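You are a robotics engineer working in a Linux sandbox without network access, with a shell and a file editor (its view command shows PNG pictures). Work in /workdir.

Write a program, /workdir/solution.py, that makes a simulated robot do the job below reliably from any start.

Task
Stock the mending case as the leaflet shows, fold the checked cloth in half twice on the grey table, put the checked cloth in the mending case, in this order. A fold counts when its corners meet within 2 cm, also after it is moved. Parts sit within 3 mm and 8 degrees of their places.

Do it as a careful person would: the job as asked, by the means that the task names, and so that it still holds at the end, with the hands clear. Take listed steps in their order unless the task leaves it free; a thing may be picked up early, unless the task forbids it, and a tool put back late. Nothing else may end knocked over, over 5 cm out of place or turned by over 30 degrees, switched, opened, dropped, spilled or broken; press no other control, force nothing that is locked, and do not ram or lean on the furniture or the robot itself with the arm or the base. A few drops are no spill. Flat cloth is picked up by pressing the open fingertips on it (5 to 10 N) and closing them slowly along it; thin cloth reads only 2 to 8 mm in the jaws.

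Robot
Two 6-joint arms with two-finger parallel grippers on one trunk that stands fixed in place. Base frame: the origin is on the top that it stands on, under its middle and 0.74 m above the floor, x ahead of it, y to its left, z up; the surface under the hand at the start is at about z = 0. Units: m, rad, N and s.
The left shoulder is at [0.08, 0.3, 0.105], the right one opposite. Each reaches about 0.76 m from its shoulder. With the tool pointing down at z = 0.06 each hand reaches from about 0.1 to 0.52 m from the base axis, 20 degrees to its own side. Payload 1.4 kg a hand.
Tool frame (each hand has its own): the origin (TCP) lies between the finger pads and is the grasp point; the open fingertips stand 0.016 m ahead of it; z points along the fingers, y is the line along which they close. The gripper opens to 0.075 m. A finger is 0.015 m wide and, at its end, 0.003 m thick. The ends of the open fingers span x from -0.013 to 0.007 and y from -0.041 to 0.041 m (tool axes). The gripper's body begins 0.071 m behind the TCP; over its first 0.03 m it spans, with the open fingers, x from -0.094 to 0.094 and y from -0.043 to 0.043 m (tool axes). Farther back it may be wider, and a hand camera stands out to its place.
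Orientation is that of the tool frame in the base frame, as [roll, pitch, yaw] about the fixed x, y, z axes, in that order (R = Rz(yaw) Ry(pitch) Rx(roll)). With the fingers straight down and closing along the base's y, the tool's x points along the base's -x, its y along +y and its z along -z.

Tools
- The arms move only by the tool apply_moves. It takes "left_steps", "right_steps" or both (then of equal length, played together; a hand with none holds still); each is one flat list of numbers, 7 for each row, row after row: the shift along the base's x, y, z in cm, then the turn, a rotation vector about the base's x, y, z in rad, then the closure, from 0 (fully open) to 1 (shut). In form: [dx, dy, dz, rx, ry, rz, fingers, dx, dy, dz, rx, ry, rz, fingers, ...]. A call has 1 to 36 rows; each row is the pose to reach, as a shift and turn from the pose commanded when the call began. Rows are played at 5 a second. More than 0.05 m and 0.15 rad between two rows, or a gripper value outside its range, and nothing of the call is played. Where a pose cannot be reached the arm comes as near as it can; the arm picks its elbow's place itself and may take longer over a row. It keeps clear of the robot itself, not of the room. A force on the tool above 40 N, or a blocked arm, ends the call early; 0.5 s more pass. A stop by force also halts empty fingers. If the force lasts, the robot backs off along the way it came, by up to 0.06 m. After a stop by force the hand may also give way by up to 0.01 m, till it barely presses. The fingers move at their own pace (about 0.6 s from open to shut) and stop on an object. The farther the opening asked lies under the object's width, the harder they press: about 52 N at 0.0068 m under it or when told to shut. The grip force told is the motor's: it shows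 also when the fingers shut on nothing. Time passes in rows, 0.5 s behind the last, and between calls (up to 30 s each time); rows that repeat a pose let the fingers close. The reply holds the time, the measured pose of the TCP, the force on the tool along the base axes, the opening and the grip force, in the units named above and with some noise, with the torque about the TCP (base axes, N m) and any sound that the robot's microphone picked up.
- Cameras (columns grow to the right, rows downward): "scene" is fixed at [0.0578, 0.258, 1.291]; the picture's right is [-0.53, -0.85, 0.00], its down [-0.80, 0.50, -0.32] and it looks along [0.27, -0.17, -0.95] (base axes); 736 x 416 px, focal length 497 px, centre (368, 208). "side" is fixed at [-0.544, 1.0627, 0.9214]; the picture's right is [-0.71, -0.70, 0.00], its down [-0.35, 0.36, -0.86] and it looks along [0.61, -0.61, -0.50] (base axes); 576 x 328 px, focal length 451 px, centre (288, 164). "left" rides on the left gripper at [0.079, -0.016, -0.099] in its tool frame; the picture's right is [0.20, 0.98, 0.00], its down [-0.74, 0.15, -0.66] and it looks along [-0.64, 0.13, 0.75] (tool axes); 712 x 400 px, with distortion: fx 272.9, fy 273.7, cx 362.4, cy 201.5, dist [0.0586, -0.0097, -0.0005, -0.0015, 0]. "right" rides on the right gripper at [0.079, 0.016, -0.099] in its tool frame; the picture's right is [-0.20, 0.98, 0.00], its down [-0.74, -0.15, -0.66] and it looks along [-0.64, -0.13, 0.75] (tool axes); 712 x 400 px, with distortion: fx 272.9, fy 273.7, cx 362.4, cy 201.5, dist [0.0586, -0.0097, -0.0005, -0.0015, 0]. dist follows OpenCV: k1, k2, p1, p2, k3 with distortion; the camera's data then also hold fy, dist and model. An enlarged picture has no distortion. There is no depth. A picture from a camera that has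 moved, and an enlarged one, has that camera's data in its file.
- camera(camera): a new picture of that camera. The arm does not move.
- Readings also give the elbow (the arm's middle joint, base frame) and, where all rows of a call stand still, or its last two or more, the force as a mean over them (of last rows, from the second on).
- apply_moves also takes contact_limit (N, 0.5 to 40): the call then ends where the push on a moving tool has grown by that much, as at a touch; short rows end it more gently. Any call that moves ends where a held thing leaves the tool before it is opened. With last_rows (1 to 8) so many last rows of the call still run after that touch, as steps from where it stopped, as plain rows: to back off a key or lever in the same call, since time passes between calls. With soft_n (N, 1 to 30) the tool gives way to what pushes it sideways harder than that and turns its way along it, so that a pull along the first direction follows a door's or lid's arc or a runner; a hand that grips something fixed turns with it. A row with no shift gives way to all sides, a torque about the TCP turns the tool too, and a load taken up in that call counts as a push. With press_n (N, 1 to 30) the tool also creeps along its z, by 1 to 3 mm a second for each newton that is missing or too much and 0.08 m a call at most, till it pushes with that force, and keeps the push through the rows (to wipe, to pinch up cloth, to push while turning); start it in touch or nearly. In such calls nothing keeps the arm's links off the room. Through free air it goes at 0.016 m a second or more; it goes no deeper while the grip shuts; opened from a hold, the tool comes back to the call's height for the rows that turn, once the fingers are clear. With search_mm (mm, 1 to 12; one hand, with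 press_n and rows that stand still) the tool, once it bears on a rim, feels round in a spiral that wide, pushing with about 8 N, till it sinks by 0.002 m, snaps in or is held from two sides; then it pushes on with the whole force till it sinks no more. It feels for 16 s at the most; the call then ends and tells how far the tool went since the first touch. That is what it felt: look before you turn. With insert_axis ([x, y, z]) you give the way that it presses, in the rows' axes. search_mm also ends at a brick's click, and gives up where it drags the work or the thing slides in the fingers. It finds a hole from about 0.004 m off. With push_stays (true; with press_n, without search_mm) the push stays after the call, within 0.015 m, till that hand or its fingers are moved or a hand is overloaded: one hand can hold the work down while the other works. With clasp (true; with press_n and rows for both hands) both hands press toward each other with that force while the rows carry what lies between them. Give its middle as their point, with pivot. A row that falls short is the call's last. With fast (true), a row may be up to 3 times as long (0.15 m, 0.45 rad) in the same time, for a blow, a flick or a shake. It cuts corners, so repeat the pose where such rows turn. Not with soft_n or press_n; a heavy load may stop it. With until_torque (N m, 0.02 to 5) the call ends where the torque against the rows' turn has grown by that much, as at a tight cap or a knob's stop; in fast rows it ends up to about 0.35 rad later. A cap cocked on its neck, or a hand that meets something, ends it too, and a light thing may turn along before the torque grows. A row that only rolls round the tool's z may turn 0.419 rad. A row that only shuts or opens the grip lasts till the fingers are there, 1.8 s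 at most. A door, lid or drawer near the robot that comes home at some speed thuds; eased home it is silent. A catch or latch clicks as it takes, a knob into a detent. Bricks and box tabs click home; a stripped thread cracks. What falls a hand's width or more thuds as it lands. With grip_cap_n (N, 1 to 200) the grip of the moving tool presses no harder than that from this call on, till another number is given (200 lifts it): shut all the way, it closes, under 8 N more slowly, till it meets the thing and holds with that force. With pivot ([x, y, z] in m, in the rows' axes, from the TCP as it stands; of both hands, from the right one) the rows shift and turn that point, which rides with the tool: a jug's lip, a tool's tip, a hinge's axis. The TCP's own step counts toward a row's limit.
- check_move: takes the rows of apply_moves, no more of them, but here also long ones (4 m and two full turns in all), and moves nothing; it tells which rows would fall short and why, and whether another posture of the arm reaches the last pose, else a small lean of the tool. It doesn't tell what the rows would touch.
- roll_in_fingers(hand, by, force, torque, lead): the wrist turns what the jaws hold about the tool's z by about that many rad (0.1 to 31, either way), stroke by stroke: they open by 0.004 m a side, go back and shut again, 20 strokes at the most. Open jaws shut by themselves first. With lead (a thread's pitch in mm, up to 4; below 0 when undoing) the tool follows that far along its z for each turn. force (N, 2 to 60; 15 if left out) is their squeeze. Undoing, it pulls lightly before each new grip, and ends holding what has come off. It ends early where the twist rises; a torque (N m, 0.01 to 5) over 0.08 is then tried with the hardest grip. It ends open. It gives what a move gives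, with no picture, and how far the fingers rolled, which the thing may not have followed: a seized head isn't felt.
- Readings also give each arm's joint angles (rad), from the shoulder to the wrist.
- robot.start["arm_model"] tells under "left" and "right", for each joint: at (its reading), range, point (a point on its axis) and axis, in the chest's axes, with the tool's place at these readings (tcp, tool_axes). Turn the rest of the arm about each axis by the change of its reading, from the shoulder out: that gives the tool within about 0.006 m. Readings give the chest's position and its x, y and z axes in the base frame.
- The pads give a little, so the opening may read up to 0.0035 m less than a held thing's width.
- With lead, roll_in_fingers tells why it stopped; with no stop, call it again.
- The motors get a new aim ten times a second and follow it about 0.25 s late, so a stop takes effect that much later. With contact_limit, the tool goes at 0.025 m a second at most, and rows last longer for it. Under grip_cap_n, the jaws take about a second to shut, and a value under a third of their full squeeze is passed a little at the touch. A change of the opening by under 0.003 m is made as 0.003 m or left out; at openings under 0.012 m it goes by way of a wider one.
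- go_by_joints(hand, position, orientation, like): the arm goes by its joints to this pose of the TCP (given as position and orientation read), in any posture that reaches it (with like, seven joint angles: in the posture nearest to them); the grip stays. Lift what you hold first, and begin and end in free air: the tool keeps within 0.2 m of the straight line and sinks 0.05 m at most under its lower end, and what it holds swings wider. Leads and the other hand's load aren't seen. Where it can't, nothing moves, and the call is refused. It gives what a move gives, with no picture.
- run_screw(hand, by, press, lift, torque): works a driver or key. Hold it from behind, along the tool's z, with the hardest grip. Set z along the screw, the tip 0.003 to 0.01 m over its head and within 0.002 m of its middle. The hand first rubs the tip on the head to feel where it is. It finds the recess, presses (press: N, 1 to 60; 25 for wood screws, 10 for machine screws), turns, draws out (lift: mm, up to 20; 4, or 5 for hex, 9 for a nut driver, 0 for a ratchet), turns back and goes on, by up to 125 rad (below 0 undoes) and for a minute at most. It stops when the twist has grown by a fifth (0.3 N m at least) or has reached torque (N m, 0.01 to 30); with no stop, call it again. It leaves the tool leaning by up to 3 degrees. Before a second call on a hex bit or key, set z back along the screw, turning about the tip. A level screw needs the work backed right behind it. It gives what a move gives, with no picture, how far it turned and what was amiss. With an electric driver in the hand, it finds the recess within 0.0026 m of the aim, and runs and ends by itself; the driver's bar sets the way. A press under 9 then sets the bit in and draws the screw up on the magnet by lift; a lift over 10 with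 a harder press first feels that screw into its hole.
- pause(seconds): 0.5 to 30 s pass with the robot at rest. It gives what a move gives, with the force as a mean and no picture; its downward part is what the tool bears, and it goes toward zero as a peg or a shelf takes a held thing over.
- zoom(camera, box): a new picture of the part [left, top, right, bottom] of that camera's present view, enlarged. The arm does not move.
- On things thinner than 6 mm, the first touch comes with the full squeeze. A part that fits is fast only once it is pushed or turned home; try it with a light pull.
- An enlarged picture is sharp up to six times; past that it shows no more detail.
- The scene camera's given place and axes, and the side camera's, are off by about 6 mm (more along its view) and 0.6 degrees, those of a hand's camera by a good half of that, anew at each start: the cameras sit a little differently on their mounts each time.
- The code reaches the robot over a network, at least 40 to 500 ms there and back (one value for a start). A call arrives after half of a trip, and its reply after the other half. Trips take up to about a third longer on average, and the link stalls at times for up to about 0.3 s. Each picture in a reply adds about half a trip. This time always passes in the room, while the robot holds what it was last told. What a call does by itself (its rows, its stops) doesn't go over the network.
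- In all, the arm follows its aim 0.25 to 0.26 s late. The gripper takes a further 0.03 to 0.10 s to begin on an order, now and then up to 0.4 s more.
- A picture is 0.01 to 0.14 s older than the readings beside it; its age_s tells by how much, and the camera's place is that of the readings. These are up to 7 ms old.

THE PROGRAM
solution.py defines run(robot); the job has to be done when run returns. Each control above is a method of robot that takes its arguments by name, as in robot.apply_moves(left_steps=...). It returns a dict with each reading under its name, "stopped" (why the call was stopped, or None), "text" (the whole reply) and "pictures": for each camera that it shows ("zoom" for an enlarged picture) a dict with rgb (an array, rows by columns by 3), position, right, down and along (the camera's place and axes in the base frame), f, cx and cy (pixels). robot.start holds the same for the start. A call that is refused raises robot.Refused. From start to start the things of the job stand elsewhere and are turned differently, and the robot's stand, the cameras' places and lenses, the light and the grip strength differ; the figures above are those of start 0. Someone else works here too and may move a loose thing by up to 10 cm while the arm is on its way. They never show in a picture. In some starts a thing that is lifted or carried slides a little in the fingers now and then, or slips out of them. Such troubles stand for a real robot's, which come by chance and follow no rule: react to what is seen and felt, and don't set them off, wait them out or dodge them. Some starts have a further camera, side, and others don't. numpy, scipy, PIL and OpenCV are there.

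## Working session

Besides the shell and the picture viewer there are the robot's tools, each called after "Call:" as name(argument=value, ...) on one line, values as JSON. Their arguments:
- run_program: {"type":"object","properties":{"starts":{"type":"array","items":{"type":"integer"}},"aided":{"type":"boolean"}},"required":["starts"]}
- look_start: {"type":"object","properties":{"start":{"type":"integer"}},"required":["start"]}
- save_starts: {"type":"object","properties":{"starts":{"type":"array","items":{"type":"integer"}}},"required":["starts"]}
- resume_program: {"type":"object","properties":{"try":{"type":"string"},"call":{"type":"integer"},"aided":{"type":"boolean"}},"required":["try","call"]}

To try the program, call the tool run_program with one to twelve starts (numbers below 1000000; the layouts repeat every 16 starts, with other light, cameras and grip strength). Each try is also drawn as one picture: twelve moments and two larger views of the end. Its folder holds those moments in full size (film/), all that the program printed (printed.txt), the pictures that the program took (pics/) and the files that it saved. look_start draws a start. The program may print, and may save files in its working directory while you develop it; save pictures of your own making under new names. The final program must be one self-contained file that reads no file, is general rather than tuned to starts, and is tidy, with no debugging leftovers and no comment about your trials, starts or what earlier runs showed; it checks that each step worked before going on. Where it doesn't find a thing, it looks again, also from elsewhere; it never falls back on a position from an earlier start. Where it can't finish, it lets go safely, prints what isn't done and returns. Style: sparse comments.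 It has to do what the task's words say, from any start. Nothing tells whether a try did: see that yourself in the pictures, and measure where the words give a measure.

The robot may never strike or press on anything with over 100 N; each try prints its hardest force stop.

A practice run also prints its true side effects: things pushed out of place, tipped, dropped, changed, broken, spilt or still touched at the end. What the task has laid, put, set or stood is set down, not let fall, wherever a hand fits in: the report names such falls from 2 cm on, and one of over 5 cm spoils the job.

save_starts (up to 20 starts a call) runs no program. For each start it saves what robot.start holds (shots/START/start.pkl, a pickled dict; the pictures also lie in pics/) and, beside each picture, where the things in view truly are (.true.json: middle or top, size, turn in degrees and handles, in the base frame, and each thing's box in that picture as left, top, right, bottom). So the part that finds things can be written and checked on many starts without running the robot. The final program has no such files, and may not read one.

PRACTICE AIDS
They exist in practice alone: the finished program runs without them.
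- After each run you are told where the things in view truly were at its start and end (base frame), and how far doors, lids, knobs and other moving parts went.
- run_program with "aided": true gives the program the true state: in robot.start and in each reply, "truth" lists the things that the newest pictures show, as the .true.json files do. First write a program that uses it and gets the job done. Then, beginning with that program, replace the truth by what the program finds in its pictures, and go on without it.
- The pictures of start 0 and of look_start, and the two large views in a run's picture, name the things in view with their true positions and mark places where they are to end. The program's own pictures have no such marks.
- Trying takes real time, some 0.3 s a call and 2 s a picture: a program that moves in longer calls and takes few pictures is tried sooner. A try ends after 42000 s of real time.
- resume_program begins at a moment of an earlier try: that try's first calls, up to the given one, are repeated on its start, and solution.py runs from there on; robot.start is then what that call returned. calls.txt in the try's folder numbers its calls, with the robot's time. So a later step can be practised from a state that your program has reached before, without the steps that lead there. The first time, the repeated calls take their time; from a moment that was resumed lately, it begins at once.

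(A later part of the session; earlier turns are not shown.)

Call:
run_program(starts=[0,2,6,9,13,29,77,93,157,189], aided=true)

```text
start 0: the program ran to its end; ended at 461 s after 242 calls; force stops 0; side effects: none; picture: runs/156_start0/film.png
truly, at the start (base frame, m): cotton spool middle [0.608, -0.289, 0.017], turned -85.0 degrees; cotton spool middle [0.57, -0.341, 0.017], turned -99.0 degrees; cotton spool middle [0.171, -0.197, 0.017], turned 55.0 degrees; cotton spool middle [0.337, -0.315, 0.017], turned 88.0 degrees; cotton spool middle [0.617, -0.213, 0.017], turned -111.0 degrees; pin pot middle [0.293, -0.381, 0.013], turned 149.0 degrees; thimble middle [0.333, -0.47, 0.011], turned -112.0 degrees; needle tube middle [0.398, -0.299, 0.031], turned 33.0 degrees; tape measure middle [0.475, -0.467, 0.008], turned -158.0 degrees; checked cloth middle [0.386, 0.232, 0.001], its own corners [[0.227, 0.417, 0.002], [0.205, 0.084, 0.001], [0.536, 0.055, 0.001], [0.559, 0.388, 0.001]], 100% lying open; grey table top [0.348, 0.08, 0.0], turned -90.0 degrees; mending case top [0.441, -0.142, 0.005], turned -90.0 degrees; mending case middle [0.398, -0.142, 0.017], turned -90.0 degrees; mending kit leaflet middle [0.647, 0.203, 0.143], turned -90.0 degrees
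truly, at the end (base frame, m): cotton spool middle [0.608, -0.289, 0.017], turned -85.0 degrees; cotton spool middle [0.57, -0.341, 0.017], turned -99.0 degrees; cotton spool middle [0.171, -0.197, 0.017], turned 55.0 degrees; cotton spool middle [0.337, -0.315, 0.017], turned 88.0 degrees; cotton spool middle [0.617, -0.213, 0.017], turned -111.0 degrees; pin pot middle [0.293, -0.381, 0.013], turned 149.0 degrees; needle tube middle [0.398, -0.299, 0.031], turned 33.0 degrees; tape measure middle [0.475, -0.467, 0.008], turned -158.0 degrees; checked cloth middle [0.334, 0.168, 0.005], its own corners [[0.272, 0.08, 0.012], [0.27, 0.081, 0.001], [0.266, 0.078, 0.002], [0.269, 0.076, 0.013]], 28% lying open; grey table top [0.348, 0.08, 0.0], turned -90.0 degrees; mending case top [0.441, -0.142, 0.005], turned -90.0 degrees; mending case middle [0.398, -0.142, 0.017], turned -90.0 degrees; mending kit leaflet middle [0.647, 0.203, 0.143], turned -90.0 degrees

start 2: the program ran to its end; ended at 280 s after 201 calls; force stops 0; side effects: none; picture: runs/156_start2/film.png
truly, at the start (base frame, m): cotton spool middle [0.306, -0.59, 0.017], turned 42.0 degrees; cotton spool middle [0.118, -0.582, 0.017], turned -128.0 degrees; cotton spool middle [0.396, -0.587, 0.017], turned -150.0 degrees; cotton spool middle [-0.015, -0.398, 0.017], turned 23.0 degrees; cotton spool middle [0.114, -0.524, 0.017], turned 66.0 degrees; pin pot middle [0.403, -0.642, 0.013], turned 72.0 degrees; thimble middle [0.24, -0.616, 0.011], turned 137.0 degrees; needle tube middle [0.537, -0.478, 0.031], turned -17.0 degrees; tape measure middle [0.127, -0.659, 0.008], turned 171.0 degrees; checked cloth middle [0.277, -0.04, 0.001], its own corners [[0.059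, 0.07, 0.002], [0.166, -0.246, 0.001], [0.483, -0.146, 0.001], [0.377, 0.17, 0.001]], 100% lying open; grey table top [0.298, -0.17, 0.0], turned -90.0 degrees; mending case top [0.391, -0.392, 0.005], turned -90.0 degrees; mending case middle [0.348, -0.392, 0.017], turned -90.0 degrees; mending kit leaflet middle [0.613, -0.023, 0.143], turned -88.0 degrees
truly, at the end (base frame, m): cotton spool middle [0.306, -0.59, 0.017], turned 42.0 degrees; cotton spool middle [0.118, -0.582, 0.017], turned -128.0 degrees; cotton spool middle [0.396, -0.587, 0.017], turned -150.0 degrees; cotton spool middle [-0.015, -0.398, 0.017], turned 23.0 degrees; cotton spool middle [0.114, -0.524, 0.017], turned 66.0 degrees; pin pot middle [0.403, -0.642, 0.013], turned 72.0 degrees; thimble middle [0.24, -0.616, 0.011], turned 137.0 degrees; needle tube middle [0.537, -0.478, 0.031], turned -17.0 degrees; tape measure middle [0.127, -0.659, 0.008], turned 171.0 degrees; checked cloth middle [0.335, 0.009, 0.004], its own corners [[0.271, -0.079, 0.013], [0.266, -0.077, 0.001], [0.259, -0.077, 0.001], [0.266, -0.079, 0.011]], 28% lying open; grey table top [0.298, -0.17, 0.0], turned -90.0 degrees; mending case top [0.391, -0.392, 0.005], turned -90.0 degrees; mending case middle [0.348, -0.392, 0.017], turned -90.0 degrees; mending kit leaflet middle [0.613, -0.023, 0.143], turned -88.0 degrees

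start 6: the program ran to its end; ended at 396 s after 278 calls; force stops 0; side effects: none; picture: runs/156_start6/film.png
truly, at the start (base frame, m): cotton spool middle [0.381, -0.362, 0.017], turned -148.0 degrees; cotton spool middle [0.199, -0.219, 0.017], turned 176.0 degrees; cotton spool middle [0.358, -0.48, 0.017], turned -150.0 degrees; cotton spool middle [0.137, -0.377, 0.017], turned 28.0 degrees; cotton spool middle [0.444, -0.449, 0.017], turned 179.0 degrees; pin pot middle [0.237, -0.303, 0.013], turned 19.0 degrees; thimble middle [0.129, -0.243, 0.011], turned -41.0 degrees; needle tube middle [0.496, -0.3, 0.031], turned -67.0 degrees; tape measure middle [0.555, -0.318, 0.008], turned -37.0 degrees; checked cloth middle [0.4, 0.235, 0.001], its own corners [[0.222, 0.401, 0.002], [0.237, 0.067, 0.001], [0.569, 0.076, 0.001], [0.554, 0.409, 0.001]], 100% lying open; grey table top [0.348, 0.08, 0.0], turned -90.0 degrees; mending case top [0.441, -0.142, 0.005], turned -90.0 degrees; mending case middle [0.398, -0.142, 0.017], turned -90.0 degrees; mending kit leaflet middle [0.666, 0.253, 0.143], turned -89.0 degrees
truly, at the end (base frame, m): cotton spool middle [0.381, -0.362, 0.017], turned -148.0 degrees; cotton spool middle [0.199, -0.219, 0.017], turned 176.0 degrees; cotton spool middle [0.358, -0.48, 0.017], turned -150.0 degrees; cotton spool middle [0.137, -0.377, 0.017], turned 28.0 degrees; pin pot middle [0.237, -0.303, 0.013], turned 19.0 degrees; thimble middle [0.129, -0.243, 0.011], turned -41.0 degrees; needle tube middle [0.496, -0.3, 0.031], turned -67.0 degrees; tape measure middle [0.555, -0.318, 0.008], turned -37.0 degrees; checked cloth middle [0.352, 0.165, 0.005], its own corners [[0.28, 0.08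, 0.009], [0.284, 0.078, 0.001], [0.279, 0.079, 0.001], [0.284, 0.076, 0.01]], 27% lying open; grey table top [0.348, 0.08, 0.0], turned -90.0 degrees; mending case top [0.441, -0.142, 0.005], turned -90.0 degrees; mending case middle [0.398, -0.142, 0.017], turned -90.0 degrees

start 9: the program ran to its end; ended at 336 s after 201 calls; force stops 0; side effects: none; picture: runs/156_start9/film.png
truly, at the start (base frame, m): cotton spool middle [0.367, -0.557, 0.017], turned -92.0 degrees; cotton spool middle [0.422, -0.606, 0.017], turned 103.0 degrees; cotton spool middle [0.454, -0.67, 0.017], turned 170.0 degrees; cotton spool middle [0.14, -0.508, 0.017], turned 2.0 degrees; cotton spool middle [0.188, -0.489, 0.017], turned 12.0 degrees; pin pot middle [0.661, -0.443, 0.013], turned 84.0 degrees; thimble middle [0.395, -0.515, 0.011], turned 91.0 degrees; needle tube middle [0.45, -0.559, 0.031], turned -173.0 degrees; tape measure middle [0.298, -0.525, 0.008], turned -175.0 degrees; checked cloth middle [0.336, 0.042, 0.001], its own corners [[0.105, 0.118, 0.002], [0.256, -0.179, 0.001], [0.555, -0.034, 0.001], [0.404, 0.264, 0.001]], 100% lying open; grey table top [0.348, -0.12, 0.0], turned -90.0 degrees; mending case top [0.441, -0.342, 0.005], turned -90.0 degrees; mending kit leaflet middle [0.66, 0.069, 0.143], turned -92.0 degrees; mending case middle [0.398, -0.342, 0.017], turned -90.0 degrees
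truly, at the end (base frame, m): cotton spool middle [0.367, -0.557, 0.017], turned -92.0 degrees; cotton spool middle [0.422, -0.606, 0.017], turned 103.0 degrees; cotton spool middle [0.454, -0.67, 0.017], turned 170.0 degrees; cotton spool middle [0.14, -0.508, 0.017], turned 2.0 degrees; cotton spool middle [0.188, -0.489, 0.017], turned 12.0 degrees; pin pot middle [0.661, -0.443, 0.013], turned 84.0 degrees; thimble middle [0.395, -0.515, 0.011], turned 91.0 degrees; needle tube middle [0.45, -0.559, 0.031], turned -173.0 degrees; tape measure middle [0.298, -0.525, 0.008], turned -175.0 degrees; checked cloth middle [0.339, 0.043, 0.005], its own corners [[0.269, -0.042, 0.013], [0.271, -0.041, 0.001], [0.259, -0.037, 0.001], [0.266, -0.044, 0.012]], 28% lying open; grey table top [0.348, -0.12, 0.0], turned -90.0 degrees; mending case top [0.441, -0.342, 0.005], turned -90.0 degrees; mending case middle [0.398, -0.342, 0.017], turned -90.0 degrees; mending kit leaflet middle [0.66, 0.069, 0.143], turned -92.0 degrees

start 13: the program ran to its end; ended at 316 s after 207 calls; force stops 0; side effects: none; picture: runs/156_start13/film.png
truly, at the start (base frame, m): cotton spool middle [0.056, -0.473, 0.017], turned -27.0 degrees; cotton spool middle [0.288, -0.62, 0.017], turned 107.0 degrees; cotton spool middle [0.468, -0.498, 0.017], turned 150.0 degrees; cotton spool middle [0.14, -0.47, 0.017], turned 128.0 degrees; cotton spool middle [0.198, -0.545, 0.017], turned -156.0 degrees; pin pot middle [0.396, -0.567, 0.013], turned 113.0 degrees; thimble middle [0.585, -0.343, 0.011], turned 150.0 degrees; needle tube middle [0.487, -0.581, 0.031], turned -117.0 degrees; tape measure middle [0.256, -0.475, 0.008], turned 70.0 degrees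; checked cloth middle [0.334, 0.066, 0.001], its own corners [[0.168, 0.244, 0.002], [0.159, -0.089, 0.001], [0.491, -0.105, 0.001], [0.5, 0.229, 0.001]], 100% lying open; grey table top [0.298, -0.07, 0.0], turned -90.0 degrees; mending case top [0.391, -0.292, 0.005], turned -90.0 degrees; mending kit leaflet middle [0.613, 0.055, 0.143], turned -87.0 degrees
truly, at the end (base frame, m): cotton spool middle [0.056, -0.473, 0.017], turned -27.0 degrees; cotton spool middle [0.288, -0.62, 0.017], turned 107.0 degrees; cotton spool middle [0.468, -0.498, 0.017], turned 150.0 degrees; cotton spool middle [0.198, -0.545, 0.017], turned -156.0 degrees; pin pot middle [0.396, -0.567, 0.013], turned 113.0 degrees; thimble middle [0.585, -0.343, 0.011], turned 150.0 degrees; needle tube middle [0.487, -0.581, 0.031], turned -117.0 degrees; tape measure middle [0.256, -0.475, 0.008], turned 70.0 degrees; checked cloth middle [0.306, 0.091, 0.005], its own corners [[0.249, 0.007, 0.015], [0.236, 0.003, 0.001], [0.23, -0.002, 0.001], [0.241, 0.004, 0.016]], 28% lying open; grey table top [0.298, -0.07, 0.0], turned -90.0 degrees; mending case top [0.391, -0.292, 0.005], turned -90.0 degrees; mending case middle [0.348, -0.292, 0.017], turned -90.0 degrees; mending kit leaflet middle [0.613, 0.055, 0.143], turned -87.0 degrees

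start 29: the program ran to its end; ended at 297 s after 203 calls; force stops 0; side effects: none; picture: runs/156_start29/film.png
truly, at the start (base frame, m): cotton spool middle [0.056, -0.473, 0.017], turned -27.0 degrees; cotton spool middle [0.288, -0.62, 0.017], turned 107.0 degrees; cotton spool middle [0.468, -0.498, 0.017], turned 150.0 degrees; cotton spool middle [0.14, -0.47, 0.017], turned 128.0 degrees; cotton spool middle [0.198, -0.545, 0.017], turned -156.0 degrees; pin pot middle [0.396, -0.567, 0.013], turned 113.0 degrees; thimble middle [0.585, -0.343, 0.011], turned 150.0 degrees; needle tube middle [0.487, -0.581, 0.031], turned -117.0 degrees; tape measure middle [0.256, -0.475, 0.008], turned 70.0 degrees; checked cloth middle [0.334, 0.066, 0.001], its own corners [[0.168, 0.244, 0.002], [0.159, -0.089, 0.001], [0.491, -0.105, 0.001], [0.5, 0.229, 0.001]], 100% lying open; grey table top [0.298, -0.07, 0.0], turned -90.0 degrees; mending case top [0.391, -0.292, 0.005], turned -90.0 degrees; mending kit leaflet middle [0.613, 0.055, 0.143], turned -87.0 degrees
truly, at the end (base frame, m): cotton spool middle [0.056, -0.473, 0.017], turned -27.0 degrees; cotton spool middle [0.288, -0.62, 0.017], turned 107.0 degrees; cotton spool middle [0.468, -0.498, 0.017], turned 150.0 degrees; cotton spool middle [0.14, -0.47, 0.017], turned 128.0 degrees; cotton spool middle [0.198, -0.545, 0.017], turned -156.0 degrees; pin pot middle [0.396, -0.567, 0.013], turned 113.0 degrees; thimble middle [0.585, -0.343, 0.011], turned 150.0 degrees; needle tube middle [0.487, -0.581, 0.031], turned -117.0 degrees; tape measure middle [0.256, -0.475, 0.008], turned 70.0 degrees; checked cloth middle [0.334, 0.07, 0.005], its own corners [[0.271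, -0.022, 0.013], [0.271, -0.018, 0.001], [0.265, -0.02, 0.003], [0.268, -0.022, 0.011]], 28% lying open; grey table top [0.298, -0.07, 0.0], turned -90.0 degrees; mending case top [0.391, -0.292, 0.005], turned -90.0 degrees; mending case middle [0.348, -0.292, 0.017], turned -90.0 degrees; mending kit leaflet middle [0.613, 0.055, 0.143], turned -87.0 degrees

start 77: the program ran to its end; ended at 284 s after 204 calls; force stops 0; side effects: none; picture: runs/156_start77/film.png
truly, at the start (base frame, m): cotton spool middle [0.056, -0.473, 0.017], turned -27.0 degrees; cotton spool middle [0.288, -0.62, 0.017], turned 107.0 degrees; cotton spool middle [0.468, -0.498, 0.017], turned 150.0 degrees; cotton spool middle [0.14, -0.47, 0.017], turned 128.0 degrees; cotton spool middle [0.198, -0.545, 0.017], turned -156.0 degrees; pin pot middle [0.396, -0.567, 0.013], turned 113.0 degrees; thimble middle [0.585, -0.343, 0.011], turned 150.0 degrees; needle tube middle [0.487, -0.581, 0.031], turned -117.0 degrees; tape measure middle [0.256, -0.475, 0.008], turned 70.0 degrees; checked cloth middle [0.334, 0.066, 0.001], its own corners [[0.168, 0.244, 0.002], [0.159, -0.089, 0.001], [0.491, -0.105, 0.001], [0.5, 0.229, 0.001]], 100% lying open; grey table top [0.298, -0.07, 0.0], turned -90.0 degrees; mending case top [0.391, -0.292, 0.005], turned -90.0 degrees; mending kit leaflet middle [0.613, 0.055, 0.143], turned -87.0 degrees
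truly, at the end (base frame, m): cotton spool middle [0.056, -0.473, 0.017], turned -27.0 degrees; cotton spool middle [0.288, -0.62, 0.017], turned 107.0 degrees; cotton spool middle [0.468, -0.498, 0.017], turned 150.0 degrees; cotton spool middle [0.198, -0.545, 0.017], turned -156.0 degrees; pin pot middle [0.396, -0.567, 0.013], turned 113.0 degrees; thimble middle [0.585, -0.343, 0.011], turned 150.0 degrees; needle tube middle [0.487, -0.581, 0.031], turned -117.0 degrees; tape measure middle [0.256, -0.475, 0.008], turned 70.0 degrees; checked cloth middle [0.338, 0.068, 0.005], its own corners [[0.271, -0.023, 0.012], [0.267, -0.015, 0.001], [0.259, -0.014, 0.001], [0.264, -0.019, 0.01]], 28% lying open; grey table top [0.298, -0.07, 0.0], turned -90.0 degrees; mending case top [0.391, -0.292, 0.005], turned -90.0 degrees; mending case middle [0.348, -0.292, 0.017], turned -90.0 degrees; mending kit leaflet middle [0.613, 0.055, 0.143], turned -87.0 degrees

start 93: the program ran to its end; ended at 296 s after 209 calls; force stops 0; side effects: none; picture: runs/156_start93/film.png
truly, at the start (base frame, m): cotton spool middle [0.056, -0.473, 0.017], turned -27.0 degrees; cotton spool middle [0.288, -0.62, 0.017], turned 107.0 degrees; cotton spool middle [0.468, -0.498, 0.017], turned 150.0 degrees; cotton spool middle [0.14, -0.47, 0.017], turned 128.0 degrees; cotton spool middle [0.198, -0.545, 0.017], turned -156.0 degrees; pin pot middle [0.396, -0.567, 0.013], turned 113.0 degrees; thimble middle [0.585, -0.343, 0.011], turned 150.0 degrees; needle tube middle [0.487, -0.581, 0.031], turned -117.0 degrees; tape measure middle [0.256, -0.475, 0.008], turned 70.0 degrees; checked cloth middle [0.334, 0.066, 0.001], its own corners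 [[0.168, 0.244, 0.002], [0.159, -0.089, 0.001], [0.491, -0.105, 0.001], [0.5, 0.229, 0.001]], 100% lying open; grey table top [0.298, -0.07, 0.0], turned -90.0 degrees; mending case top [0.391, -0.292, 0.005], turned -90.0 degrees; mending kit leaflet middle [0.613, 0.055, 0.143], turned -87.0 degrees
truly, at the end (base frame, m): cotton spool middle [0.056, -0.473, 0.017], turned -27.0 degrees; cotton spool middle [0.288, -0.62, 0.017], turned 107.0 degrees; cotton spool middle [0.468, -0.498, 0.017], turned 150.0 degrees; cotton spool middle [0.14, -0.47, 0.017], turned 128.0 degrees; cotton spool middle [0.198, -0.545, 0.017], turned -156.0 degrees; pin pot middle [0.396, -0.567, 0.013], turned 113.0 degrees; thimble middle [0.585, -0.343, 0.011], turned 150.0 degrees; needle tube middle [0.487, -0.581, 0.031], turned -117.0 degrees; tape measure middle [0.256, -0.475, 0.008], turned 70.0 degrees; checked cloth middle [0.333, 0.075, 0.005], its own corners [[0.263, -0.007, 0.014], [0.266, -0.011, 0.001], [0.261, -0.015, 0.002], [0.259, -0.011, 0.013]], 27% lying open; grey table top [0.298, -0.07, 0.0], turned -90.0 degrees; mending case top [0.391, -0.292, 0.005], turned -90.0 degrees; mending case middle [0.348, -0.292, 0.017], turned -90.0 degrees; mending kit leaflet middle [0.613, 0.055, 0.143], turned -87.0 degrees

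start 157: the program ran to its end; ended at 303 s after 204 calls; force stops 0; side effects: none; picture: runs/156_start157/film.png
truly, at the start (base frame, m): cotton spool middle [0.056, -0.473, 0.017], turned -27.0 degrees; cotton spool middle [0.288, -0.62, 0.017], turned 107.0 degrees; cotton spool middle [0.468, -0.498, 0.017], turned 150.0 degrees; cotton spool middle [0.14, -0.47, 0.017], turned 128.0 degrees; cotton spool middle [0.198, -0.545, 0.017], turned -156.0 degrees; pin pot middle [0.396, -0.567, 0.013], turned 113.0 degrees; thimble middle [0.585, -0.343, 0.011], turned 150.0 degrees; needle tube middle [0.487, -0.581, 0.031], turned -117.0 degrees; tape measure middle [0.256, -0.475, 0.008], turned 70.0 degrees; checked cloth middle [0.334, 0.066, 0.001], its own corners [[0.168, 0.244, 0.002], [0.159, -0.089, 0.001], [0.491, -0.105, 0.001], [0.5, 0.229, 0.001]], 100% lying open; grey table top [0.298, -0.07, 0.0], turned -90.0 degrees; mending case top [0.391, -0.292, 0.005], turned -90.0 degrees; mending kit leaflet middle [0.613, 0.055, 0.143], turned -87.0 degrees; mending case middle [0.348, -0.292, 0.017], turned -90.0 degrees
truly, at the end (base frame, m): cotton spool middle [0.056, -0.473, 0.017], turned -27.0 degrees; cotton spool middle [0.288, -0.62, 0.017], turned 107.0 degrees; cotton spool middle [0.468, -0.498, 0.017], turned 150.0 degrees; cotton spool middle [0.14, -0.47, 0.017], turned 128.0 degrees; cotton spool middle [0.198, -0.545, 0.017], turned -156.0 degrees; pin pot middle [0.396, -0.567, 0.013], turned 113.0 degrees; thimble middle [0.585, -0.343, 0.011], turned 150.0 degrees; needle tube middle [0.487, -0.581, 0.031], turned -117.0 degrees; tape measure middle [0.256, -0.475, 0.008], turned 70.0 degrees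; checked cloth middle [0.353, 0.081, 0.005], its own corners [[0.287, -0.005, 0.015], [0.279, -0.003, 0.001], [0.272, -0.002, 0.001], [0.279, -0.004, 0.013]], 28% lying open; grey table top [0.298, -0.07, 0.0], turned -90.0 degrees; mending case top [0.391, -0.292, 0.005], turned -90.0 degrees; mending case middle [0.348, -0.292, 0.017], turned -90.0 degrees; mending kit leaflet middle [0.613, 0.055, 0.143], turned -87.0 degrees

start 189: the program ran to its end; ended at 312 s after 207 calls; force stops 0; side effects: none; picture: runs/156_start189/film.png
truly, at the start (base frame, m): cotton spool middle [0.056, -0.473, 0.017], turned -27.0 degrees; cotton spool middle [0.288, -0.62, 0.017], turned 107.0 degrees; cotton spool middle [0.468, -0.498, 0.017], turned 150.0 degrees; cotton spool middle [0.14, -0.47, 0.017], turned 128.0 degrees; cotton spool middle [0.198, -0.545, 0.017], turned -156.0 degrees; pin pot middle [0.396, -0.567, 0.013], turned 113.0 degrees; thimble middle [0.585, -0.343, 0.011], turned 150.0 degrees; needle tube middle [0.487, -0.581, 0.031], turned -117.0 degrees; tape measure middle [0.256, -0.475, 0.008], turned 70.0 degrees; checked cloth middle [0.334, 0.066, 0.001], its own corners [[0.168, 0.244, 0.002], [0.159, -0.089, 0.001], [0.491, -0.105, 0.001], [0.5, 0.229, 0.001]], 100% lying open; grey table top [0.298, -0.07, 0.0], turned -90.0 degrees; mending case top [0.391, -0.292, 0.005], turned -90.0 degrees; mending kit leaflet middle [0.613, 0.055, 0.143], turned -87.0 degrees; mending case middle [0.348, -0.292, 0.017], turned -90.0 degrees
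truly, at the end (base frame, m): cotton spool middle [0.056, -0.473, 0.017], turned -27.0 degrees; cotton spool middle [0.288, -0.62, 0.017], turned 107.0 degrees; cotton spool middle [0.468, -0.498, 0.017], turned 150.0 degrees; cotton spool middle [0.14, -0.47, 0.017], turned 128.0 degrees; cotton spool middle [0.198, -0.545, 0.017], turned -156.0 degrees; pin pot middle [0.396, -0.567, 0.013], turned 113.0 degrees; thimble middle [0.585, -0.343, 0.011], turned 150.0 degrees; needle tube middle [0.487, -0.581, 0.031], turned -117.0 degrees; tape measure middle [0.256, -0.475, 0.008], turned 70.0 degrees; checked cloth middle [0.314, 0.087, 0.005], its own corners [[0.257, -0.002, 0.015], [0.254, -0.004, 0.001], [0.248, -0.011, 0.001], [0.252, -0.004, 0.013]], 28% lying open; grey table top [0.298, -0.07, 0.0], turned -90.0 degrees; mending case top [0.391, -0.292, 0.005], turned -90.0 degrees; mending case middle [0.348, -0.292, 0.017], turned -90.0 degrees; mending kit leaflet middle [0.613, 0.055, 0.143], turned -87.0 degrees
```

```bash
cd /workdir && python3 f11.py 156; cat > f12.py <<'E'
import sys,os,re,numpy as np
for r in sorted(os.listdir('runs')):
  if not re.match(sys.argv[1],r): continue
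  t=open(f'runs/{r}/log.txt').read()
  for s in sys.argv[2]:
    A=np.array(re.findall(r'TIPS .*'+s+r' (\S+) (\S+) (\S+) (\S+)',t)[:9],float)
    print(r[9:],re.search(r'VAR (.*)',t)[1][-7:-1],s,'tilt',*['%d'%x for x in A[:,3]],'| x',*['%d'%round(x) for x in A[2:,1]-A[1,1]],'| z',*['%.1f'%x for x in A[1:,2]])
E
python3 f12.py 156 r
```

```text
156/2 dp 30,16 in 34,36 tip -16,2 g 2.8 2.2 sz 10,11 L 21 > 8,-2,12 4,-2,10 M 17
156/29 dp 31,18 in 32,35 tip -17,4 g 2.7 2.5 sz 14,14 L 20 > 3,-3,11 0,-3,9 M 12
156/0 dp 32,19 in 27,31 tip -9,10 g 2.9 2.6 sz 8,-1 L 20 > 4,0,10 1,-4,12 M 13
156/6 dp 32,19 in 31,31 tip -13,3 g 2.5 2.0 sz 11,16 L 26 > -2,2,8 2,-2,9 M 10
156/189 dp 33,22 in 27,32 tip -12,5 g 3.0 2.7 sz 10,15 L 19 > 6,6,14 1,4,12 M 18
156/93 dp 33,22 in 30,32 tip -14,4 g 2.5 2.7 sz 10,20 L 18 > 0,6,12 -4,2,12 M 14
156/13 dp 34,23 in 32,32 tip -6,6 g 2.8 2.4 sz -5,5 L 25 > 16,6,14 8,4,15 M 25
156/77 dp 35,20 in 26,27 tip -13,5 g 2.2 2.9 sz 12,14 L 18 > 8,-8,11 1,-4,9 M 18
156/9 dp 35,19 in 30,33 tip -13,3 g 2.4 2.0 sz 11,11 L 24 > 4,-3,12 1,-5,11 M 16
156/157 dp 36,23 in 28,28 tip -13,2 g 2.9 2.9 sz 10,13 L 20 > 12,-2,14 4,-2,12 M 20
0  0.007 r tilt -53 -58 -52 -50 -47 -59 -68 -58 -53 | x -1 -1 -2 0 1 6 8 | z 3.4 3.4 3.0 3.0 2.9 3.1 6.9 2.8
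13  0.007 r tilt -54 -61 -58 -56 -53 -59 -69 -44 -48 | x 0 -1 -1 0 1 10 10 | z 4.1 4.0 4.0 3.8 3.9 3.8 8.2 6.0
157  0.011 r tilt -49 -63 -57 -50 -39 -46 -48 -54 -61 | x 0 0 0 0 4 2 4 | z 2.9 3.2 3.1 3.2 3.0 6.5 3.0 2.9
189  0.011 r tilt -55 -65 -60 -53 -41 -47 -59 -40 -49 | x 0 -1 -1 0 1 5 5 | z 3.8 3.8 3.5 3.6 3.2 3.5 7.1 3.4
2  0.014 r tilt -56 -54 -48 -35 -22 -33 -45 -47 -50 | x 0 -1 -1 -1 -1 0 1 | z 5.5 5.5 5.4 5.7 5.6 5.7 5.9 5.9
29  0.014 r tilt -62 -58 -47 -36 -23 -34 -43 -46 -46 | x -1 -1 -1 -2 -1 -2 0 | z 4.1 4.1 4.2 4.2 3.9 4.3 4.3 4.1
6  0.007 r tilt -60 -60 -55 -52 -46 -61 -76 -66 -66 | x -1 -1 -2 -1 -1 2 4 | z 3.4 2.9 2.8 3.2 3.0 3.0 3.0 3.2
77  0.007 r tilt -60 -63 -63 -57 -49 -60 -73 -71 -69 | x 0 -1 0 0 1 2 4 | z 2.3 2.3 2.2 2.2 1.6 1.9 1.9 1.8
9  0.014 r tilt -57 -61 -55 -42 -27 -37 -49 -46 -49 | x 0 -1 -1 0 0 0 4 | z 3.6 3.5 3.5 3.4 3.3 3.5 3.3 3.3
93  0.014 r tilt -53 -63 -52 -42 -27 -38 -53 -47 -51 | x -1 -1 -2 -2 -2 2 3 | z 3.6 3.4 3.3 3.4 3.2 3.3 3.2 3.2
```

```bash
cd /workdir; cat > f13.py <<'E'
"""f13.py REGEX [v]: corner offsets after fold 2 and at the end, and the best common shift"""
import sys,os,re,numpy as np
R=[];N=[]
def last(t):
    m=re.findall(r'@\S+ 3:(\S+) 2:(\S+) 1:(\S+) \| max (\d+)|cloth .*max',t)
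    if not m or not m[-1][0]: return None
    d=np.array([[0,0,0]]+[[float(x) for x in w.split(',')] for w in m[-1][:3]]); return d-d[2:].mean(0)
M=lambda d:np.linalg.norm(d[...,:,None,:]-d[...,None,:,:],axis=-1).max((-1,-2))
for r in sorted(os.listdir('runs')):
    if not re.match(sys.argv[1],r) or not os.path.exists(f'runs/{r}/log.txt'): continue
    t=open(f'runs/{r}/log.txt').read()
    if 'STATE fold2' not in t: print(r,'no fold'); continue
    a=last(t[:t.index('STATE fold2')]); b=last(t) if 'overhang' in t else None
    if a is None or M(a)>33: print(r,'gross'); continue
    R.append([a,a*np.nan if b is None else b[:,[1,0,2]]*[-1,1,1]]); N.append(r)
R=np.array(R); np.set_printoptions(precision=1,suppress=True)
if len(sys.argv)>2:
  for n,r in zip(N,R): print(n.replace('_start','/'),*[' '.join(','.join('%d'%x for x in c) for c in d[:3].round())+' M%d |'%M(d) for d in r if not np.isnan(d).any()])
for k in (0,1):
    A=R[~np.isnan(R[:,k,0,0]),k]
    if len(A): print(len(A),'mean',*A.mean(0)[:3],'sd',*A.std(0)[:3],'M',*np.sort(M(A)).astype(int))
def loss(s):
    B=R.copy(); B[:,:,:2,:2]+=s; m=np.nanmax(M(B),1); return (1/(1+np.exp((20-m)/1.5))).mean()
S=[(x,y) for x in range(-8,9) for y in range(-8,9)]; s=min(S,key=loss); print('soft fail %.2f, with shift'%loss((0,0)),s,'%.2f'%loss(s))
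E
python3 f13.py '15[34]' v; python3 f13.py '156'
```

```text
153_start0 gross
153_start109 gross
153_start125 gross
153_start13 gross
153_start2 gross
153_start29 gross
153_start45 gross
153_start6 gross
153_start61 gross
153_start77 gross
153_start9 gross
153_start93 gross
154_start0 gross
154_start109 gross
154_start125 gross
154_start13 gross
154_start2 gross
154_start29 gross
154_start45 gross
154_start6 gross
154_start61 gross
154_start77 gross
154_start9 gross
154_start93 gross
156_start0 gross
156_start13 gross
156_start157 gross
156_start189 gross
156_start2 gross
156_start29 gross
156_start6 gross
156_start77 gross
156_start9 gross
156_start93 grossTraceback (most recent call last):
  File "/workdir/f13.py", line 20, in <module>
    A=R[~np.isnan(R[:,k,0,0]),k]
                  ~^^^^^^^^^
IndexError: too many indices for array: array is 1-dimensional, but 4 were indexed
Traceback (most recent call last):
  File "/workdir/f13.py", line 20, in <module>
    A=R[~np.isnan(R[:,k,0,0]),k]
                  ~^^^^^^^^^
IndexError: too many indices for array: array is 1-dimensional, but 4 were indexed
```

```bash
cd /workdir && python3 - <<'E'
s=open('f13.py').read()
s=s.replace(r"""    m=re.findall(r'@\S+ 3:(\S+) 2:(\S+) 1:(\S+) \| max (\d+)|cloth .*max',t)""",r"""    m=re.findall(r'@\S+ 3:(\S+) 2:(\S+) 1:(\S+) \| max (\d+)',re.findall(r'cloth .*max.*',t)[-1])""")
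open('f13.py','w').write(s)
E
python3 f13.py '15[34]' v; python3 f13.py '156'
```

```text
153_start2 gross
153_start61 gross
153/0 2,-6,7 -3,-2,5 -3,2,0 M11 | 6,-4,10 -4,0,7 -2,2,0 M14 |
153/109 -12,6,12 -4,0,13 -6,1,0 M23 | -2,10,13 -2,3,13 -6,3,0 M20 |
153/125 -3,-4,9 -6,2,6 -3,0,0 M11 | 0,-5,6 -2,6,4 0,3,0 M11 |
153/13 1,2,10 -5,2,8 -1,-2,0 M11 | 4,5,10 -4,6,9 -2,0,1 M13 |
153/29 -2,2,12 0,-2,10 -4,0,0 M13 | 0,5,12 0,1,10 -4,2,0 M14 |
153/45 2,9,8 -6,4,12 0,-1,0 M13 | 0,-2,10 -4,3,9 -1,0,1 M11 |
153/6 8,0,10 1,-4,10 -3,0,0 M14 | 9,4,12 2,4,12 -3,2,0 M16 |
153/77 0,6,10 8,4,14 -4,-1,0 M18 | 4,2,12 8,0,12 -4,2,0 M17 |
153/9 4,4,12 -8,1,10 0,-1,0 M13 | 3,-13,10 -6,0,6 -1,-1,0 M17 |
153/93 -2,4,8 -2,0,10 -4,0,0 M11 | 6,6,10 0,2,12 -4,2,0 M15 |
154/0 10,-2,12 4,-6,10 -4,1,0 M18 | 14,-4,12 4,-4,10 -4,4,0 M22 |
154/109 -2,8,10 -4,0,12 -2,-2,0 M13 | 5,8,10 -2,4,10 -3,0,1 M14 |
154/125 0,1,13 -6,-2,9 -6,1,0 M14 | 2,0,15 -3,0,9 -5,3,0 M16 |
154/13 14,8,12 -10,4,8 2,0,0 M24 | 18,-16,6 -2,6,6 3,-1,0 M29 |
154/2 0,16,8 0,6,12 -4,0,0 M18 | 6,2,11 2,2,9 -4,2,0 M14 |
154/29 -3,-1,10 -2,-4,6 -5,1,0 M13 | -2,-4,10 -3,-5,6 -3,2,0 M12 |
154/45 -4,8,8 -8,0,8 -2,2,0 M13 | -4,0,10 -6,2,8 -2,2,0 M11 |
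154/6 7,3,12 3,-1,15 -3,2,0 M16 | 10,-3,12 6,-1,12 0,4,0 M17 |
154/61 0,1,10 -16,9,7 2,-2,0 M21 | 0,4,10 -9,16,8 1,-1,0 M20 |
154/77 -7,0,7 -10,-5,7 -4,0,0 M16 | -2,-8,9 -8,-1,7 -4,1,0 M13 |
154/9 -2,-3,8 -4,-7,7 -4,2,0 M11 | 2,-2,10 -2,-5,9 -4,3,0 M12 |
154/93 16,-1,12 2,-1,16 0,-4,0 M21 | 14,-3,12 2,0,15 0,-3,0 M19 |
22 mean [ 1.3  2.8 10. ] [-3.3 -0.1  9.6] [-2.7 -0.1  0.3] sd [6.5 4.9 1.8] [5.2 3.9 2.9] [2.1 1.5 0.2] M 11 11 11 11 11 13 13 13 13 13 13 14 14 16 16 18 18 18 21 21 23 24
22 mean [ 4.3 -0.8 10.5] [-1.4  1.8  9.2] [-2.5  1.3  0.4] sd [5.7 6.3 1.9] [4.3 4.5 2.5] [2.1 1.7 0.3] M 11 11 11 12 12 13 13 14 14 14 14 15 16 16 17 17 17 19 20 20 22 29
soft fail 0.25, with shift (-2, 0) 0.24
10 mean [ 5.9  0.1 11.9] [ 1.7 -1.3 11. ] [-3.3 -0.7  0.2] sd [5.1 4.6 1.8] [3.  3.  1.8] [1.1 1.6 0.3] M 10 12 13 14 16 17 18 18 20 25
soft fail 0.25, with shift (-7, -1) 0.12
```

```bash
cd /workdir && sed -i "s/PINCH_FORCE/T.get('force',9)/g" x/c27.py && cat > x/var.py <<'E'
_S=[0,13,157,189,45,61,109,125,141,173,2,6]
VAR={n:dict(half=.1615, LANDING=-.025, LEAD=(.014,.017)[i>5]) for i,n in enumerate(_S)}
E
python3 bx.py x/var.py x/c27.py x/c19.py
```

```text
2554 lines
```

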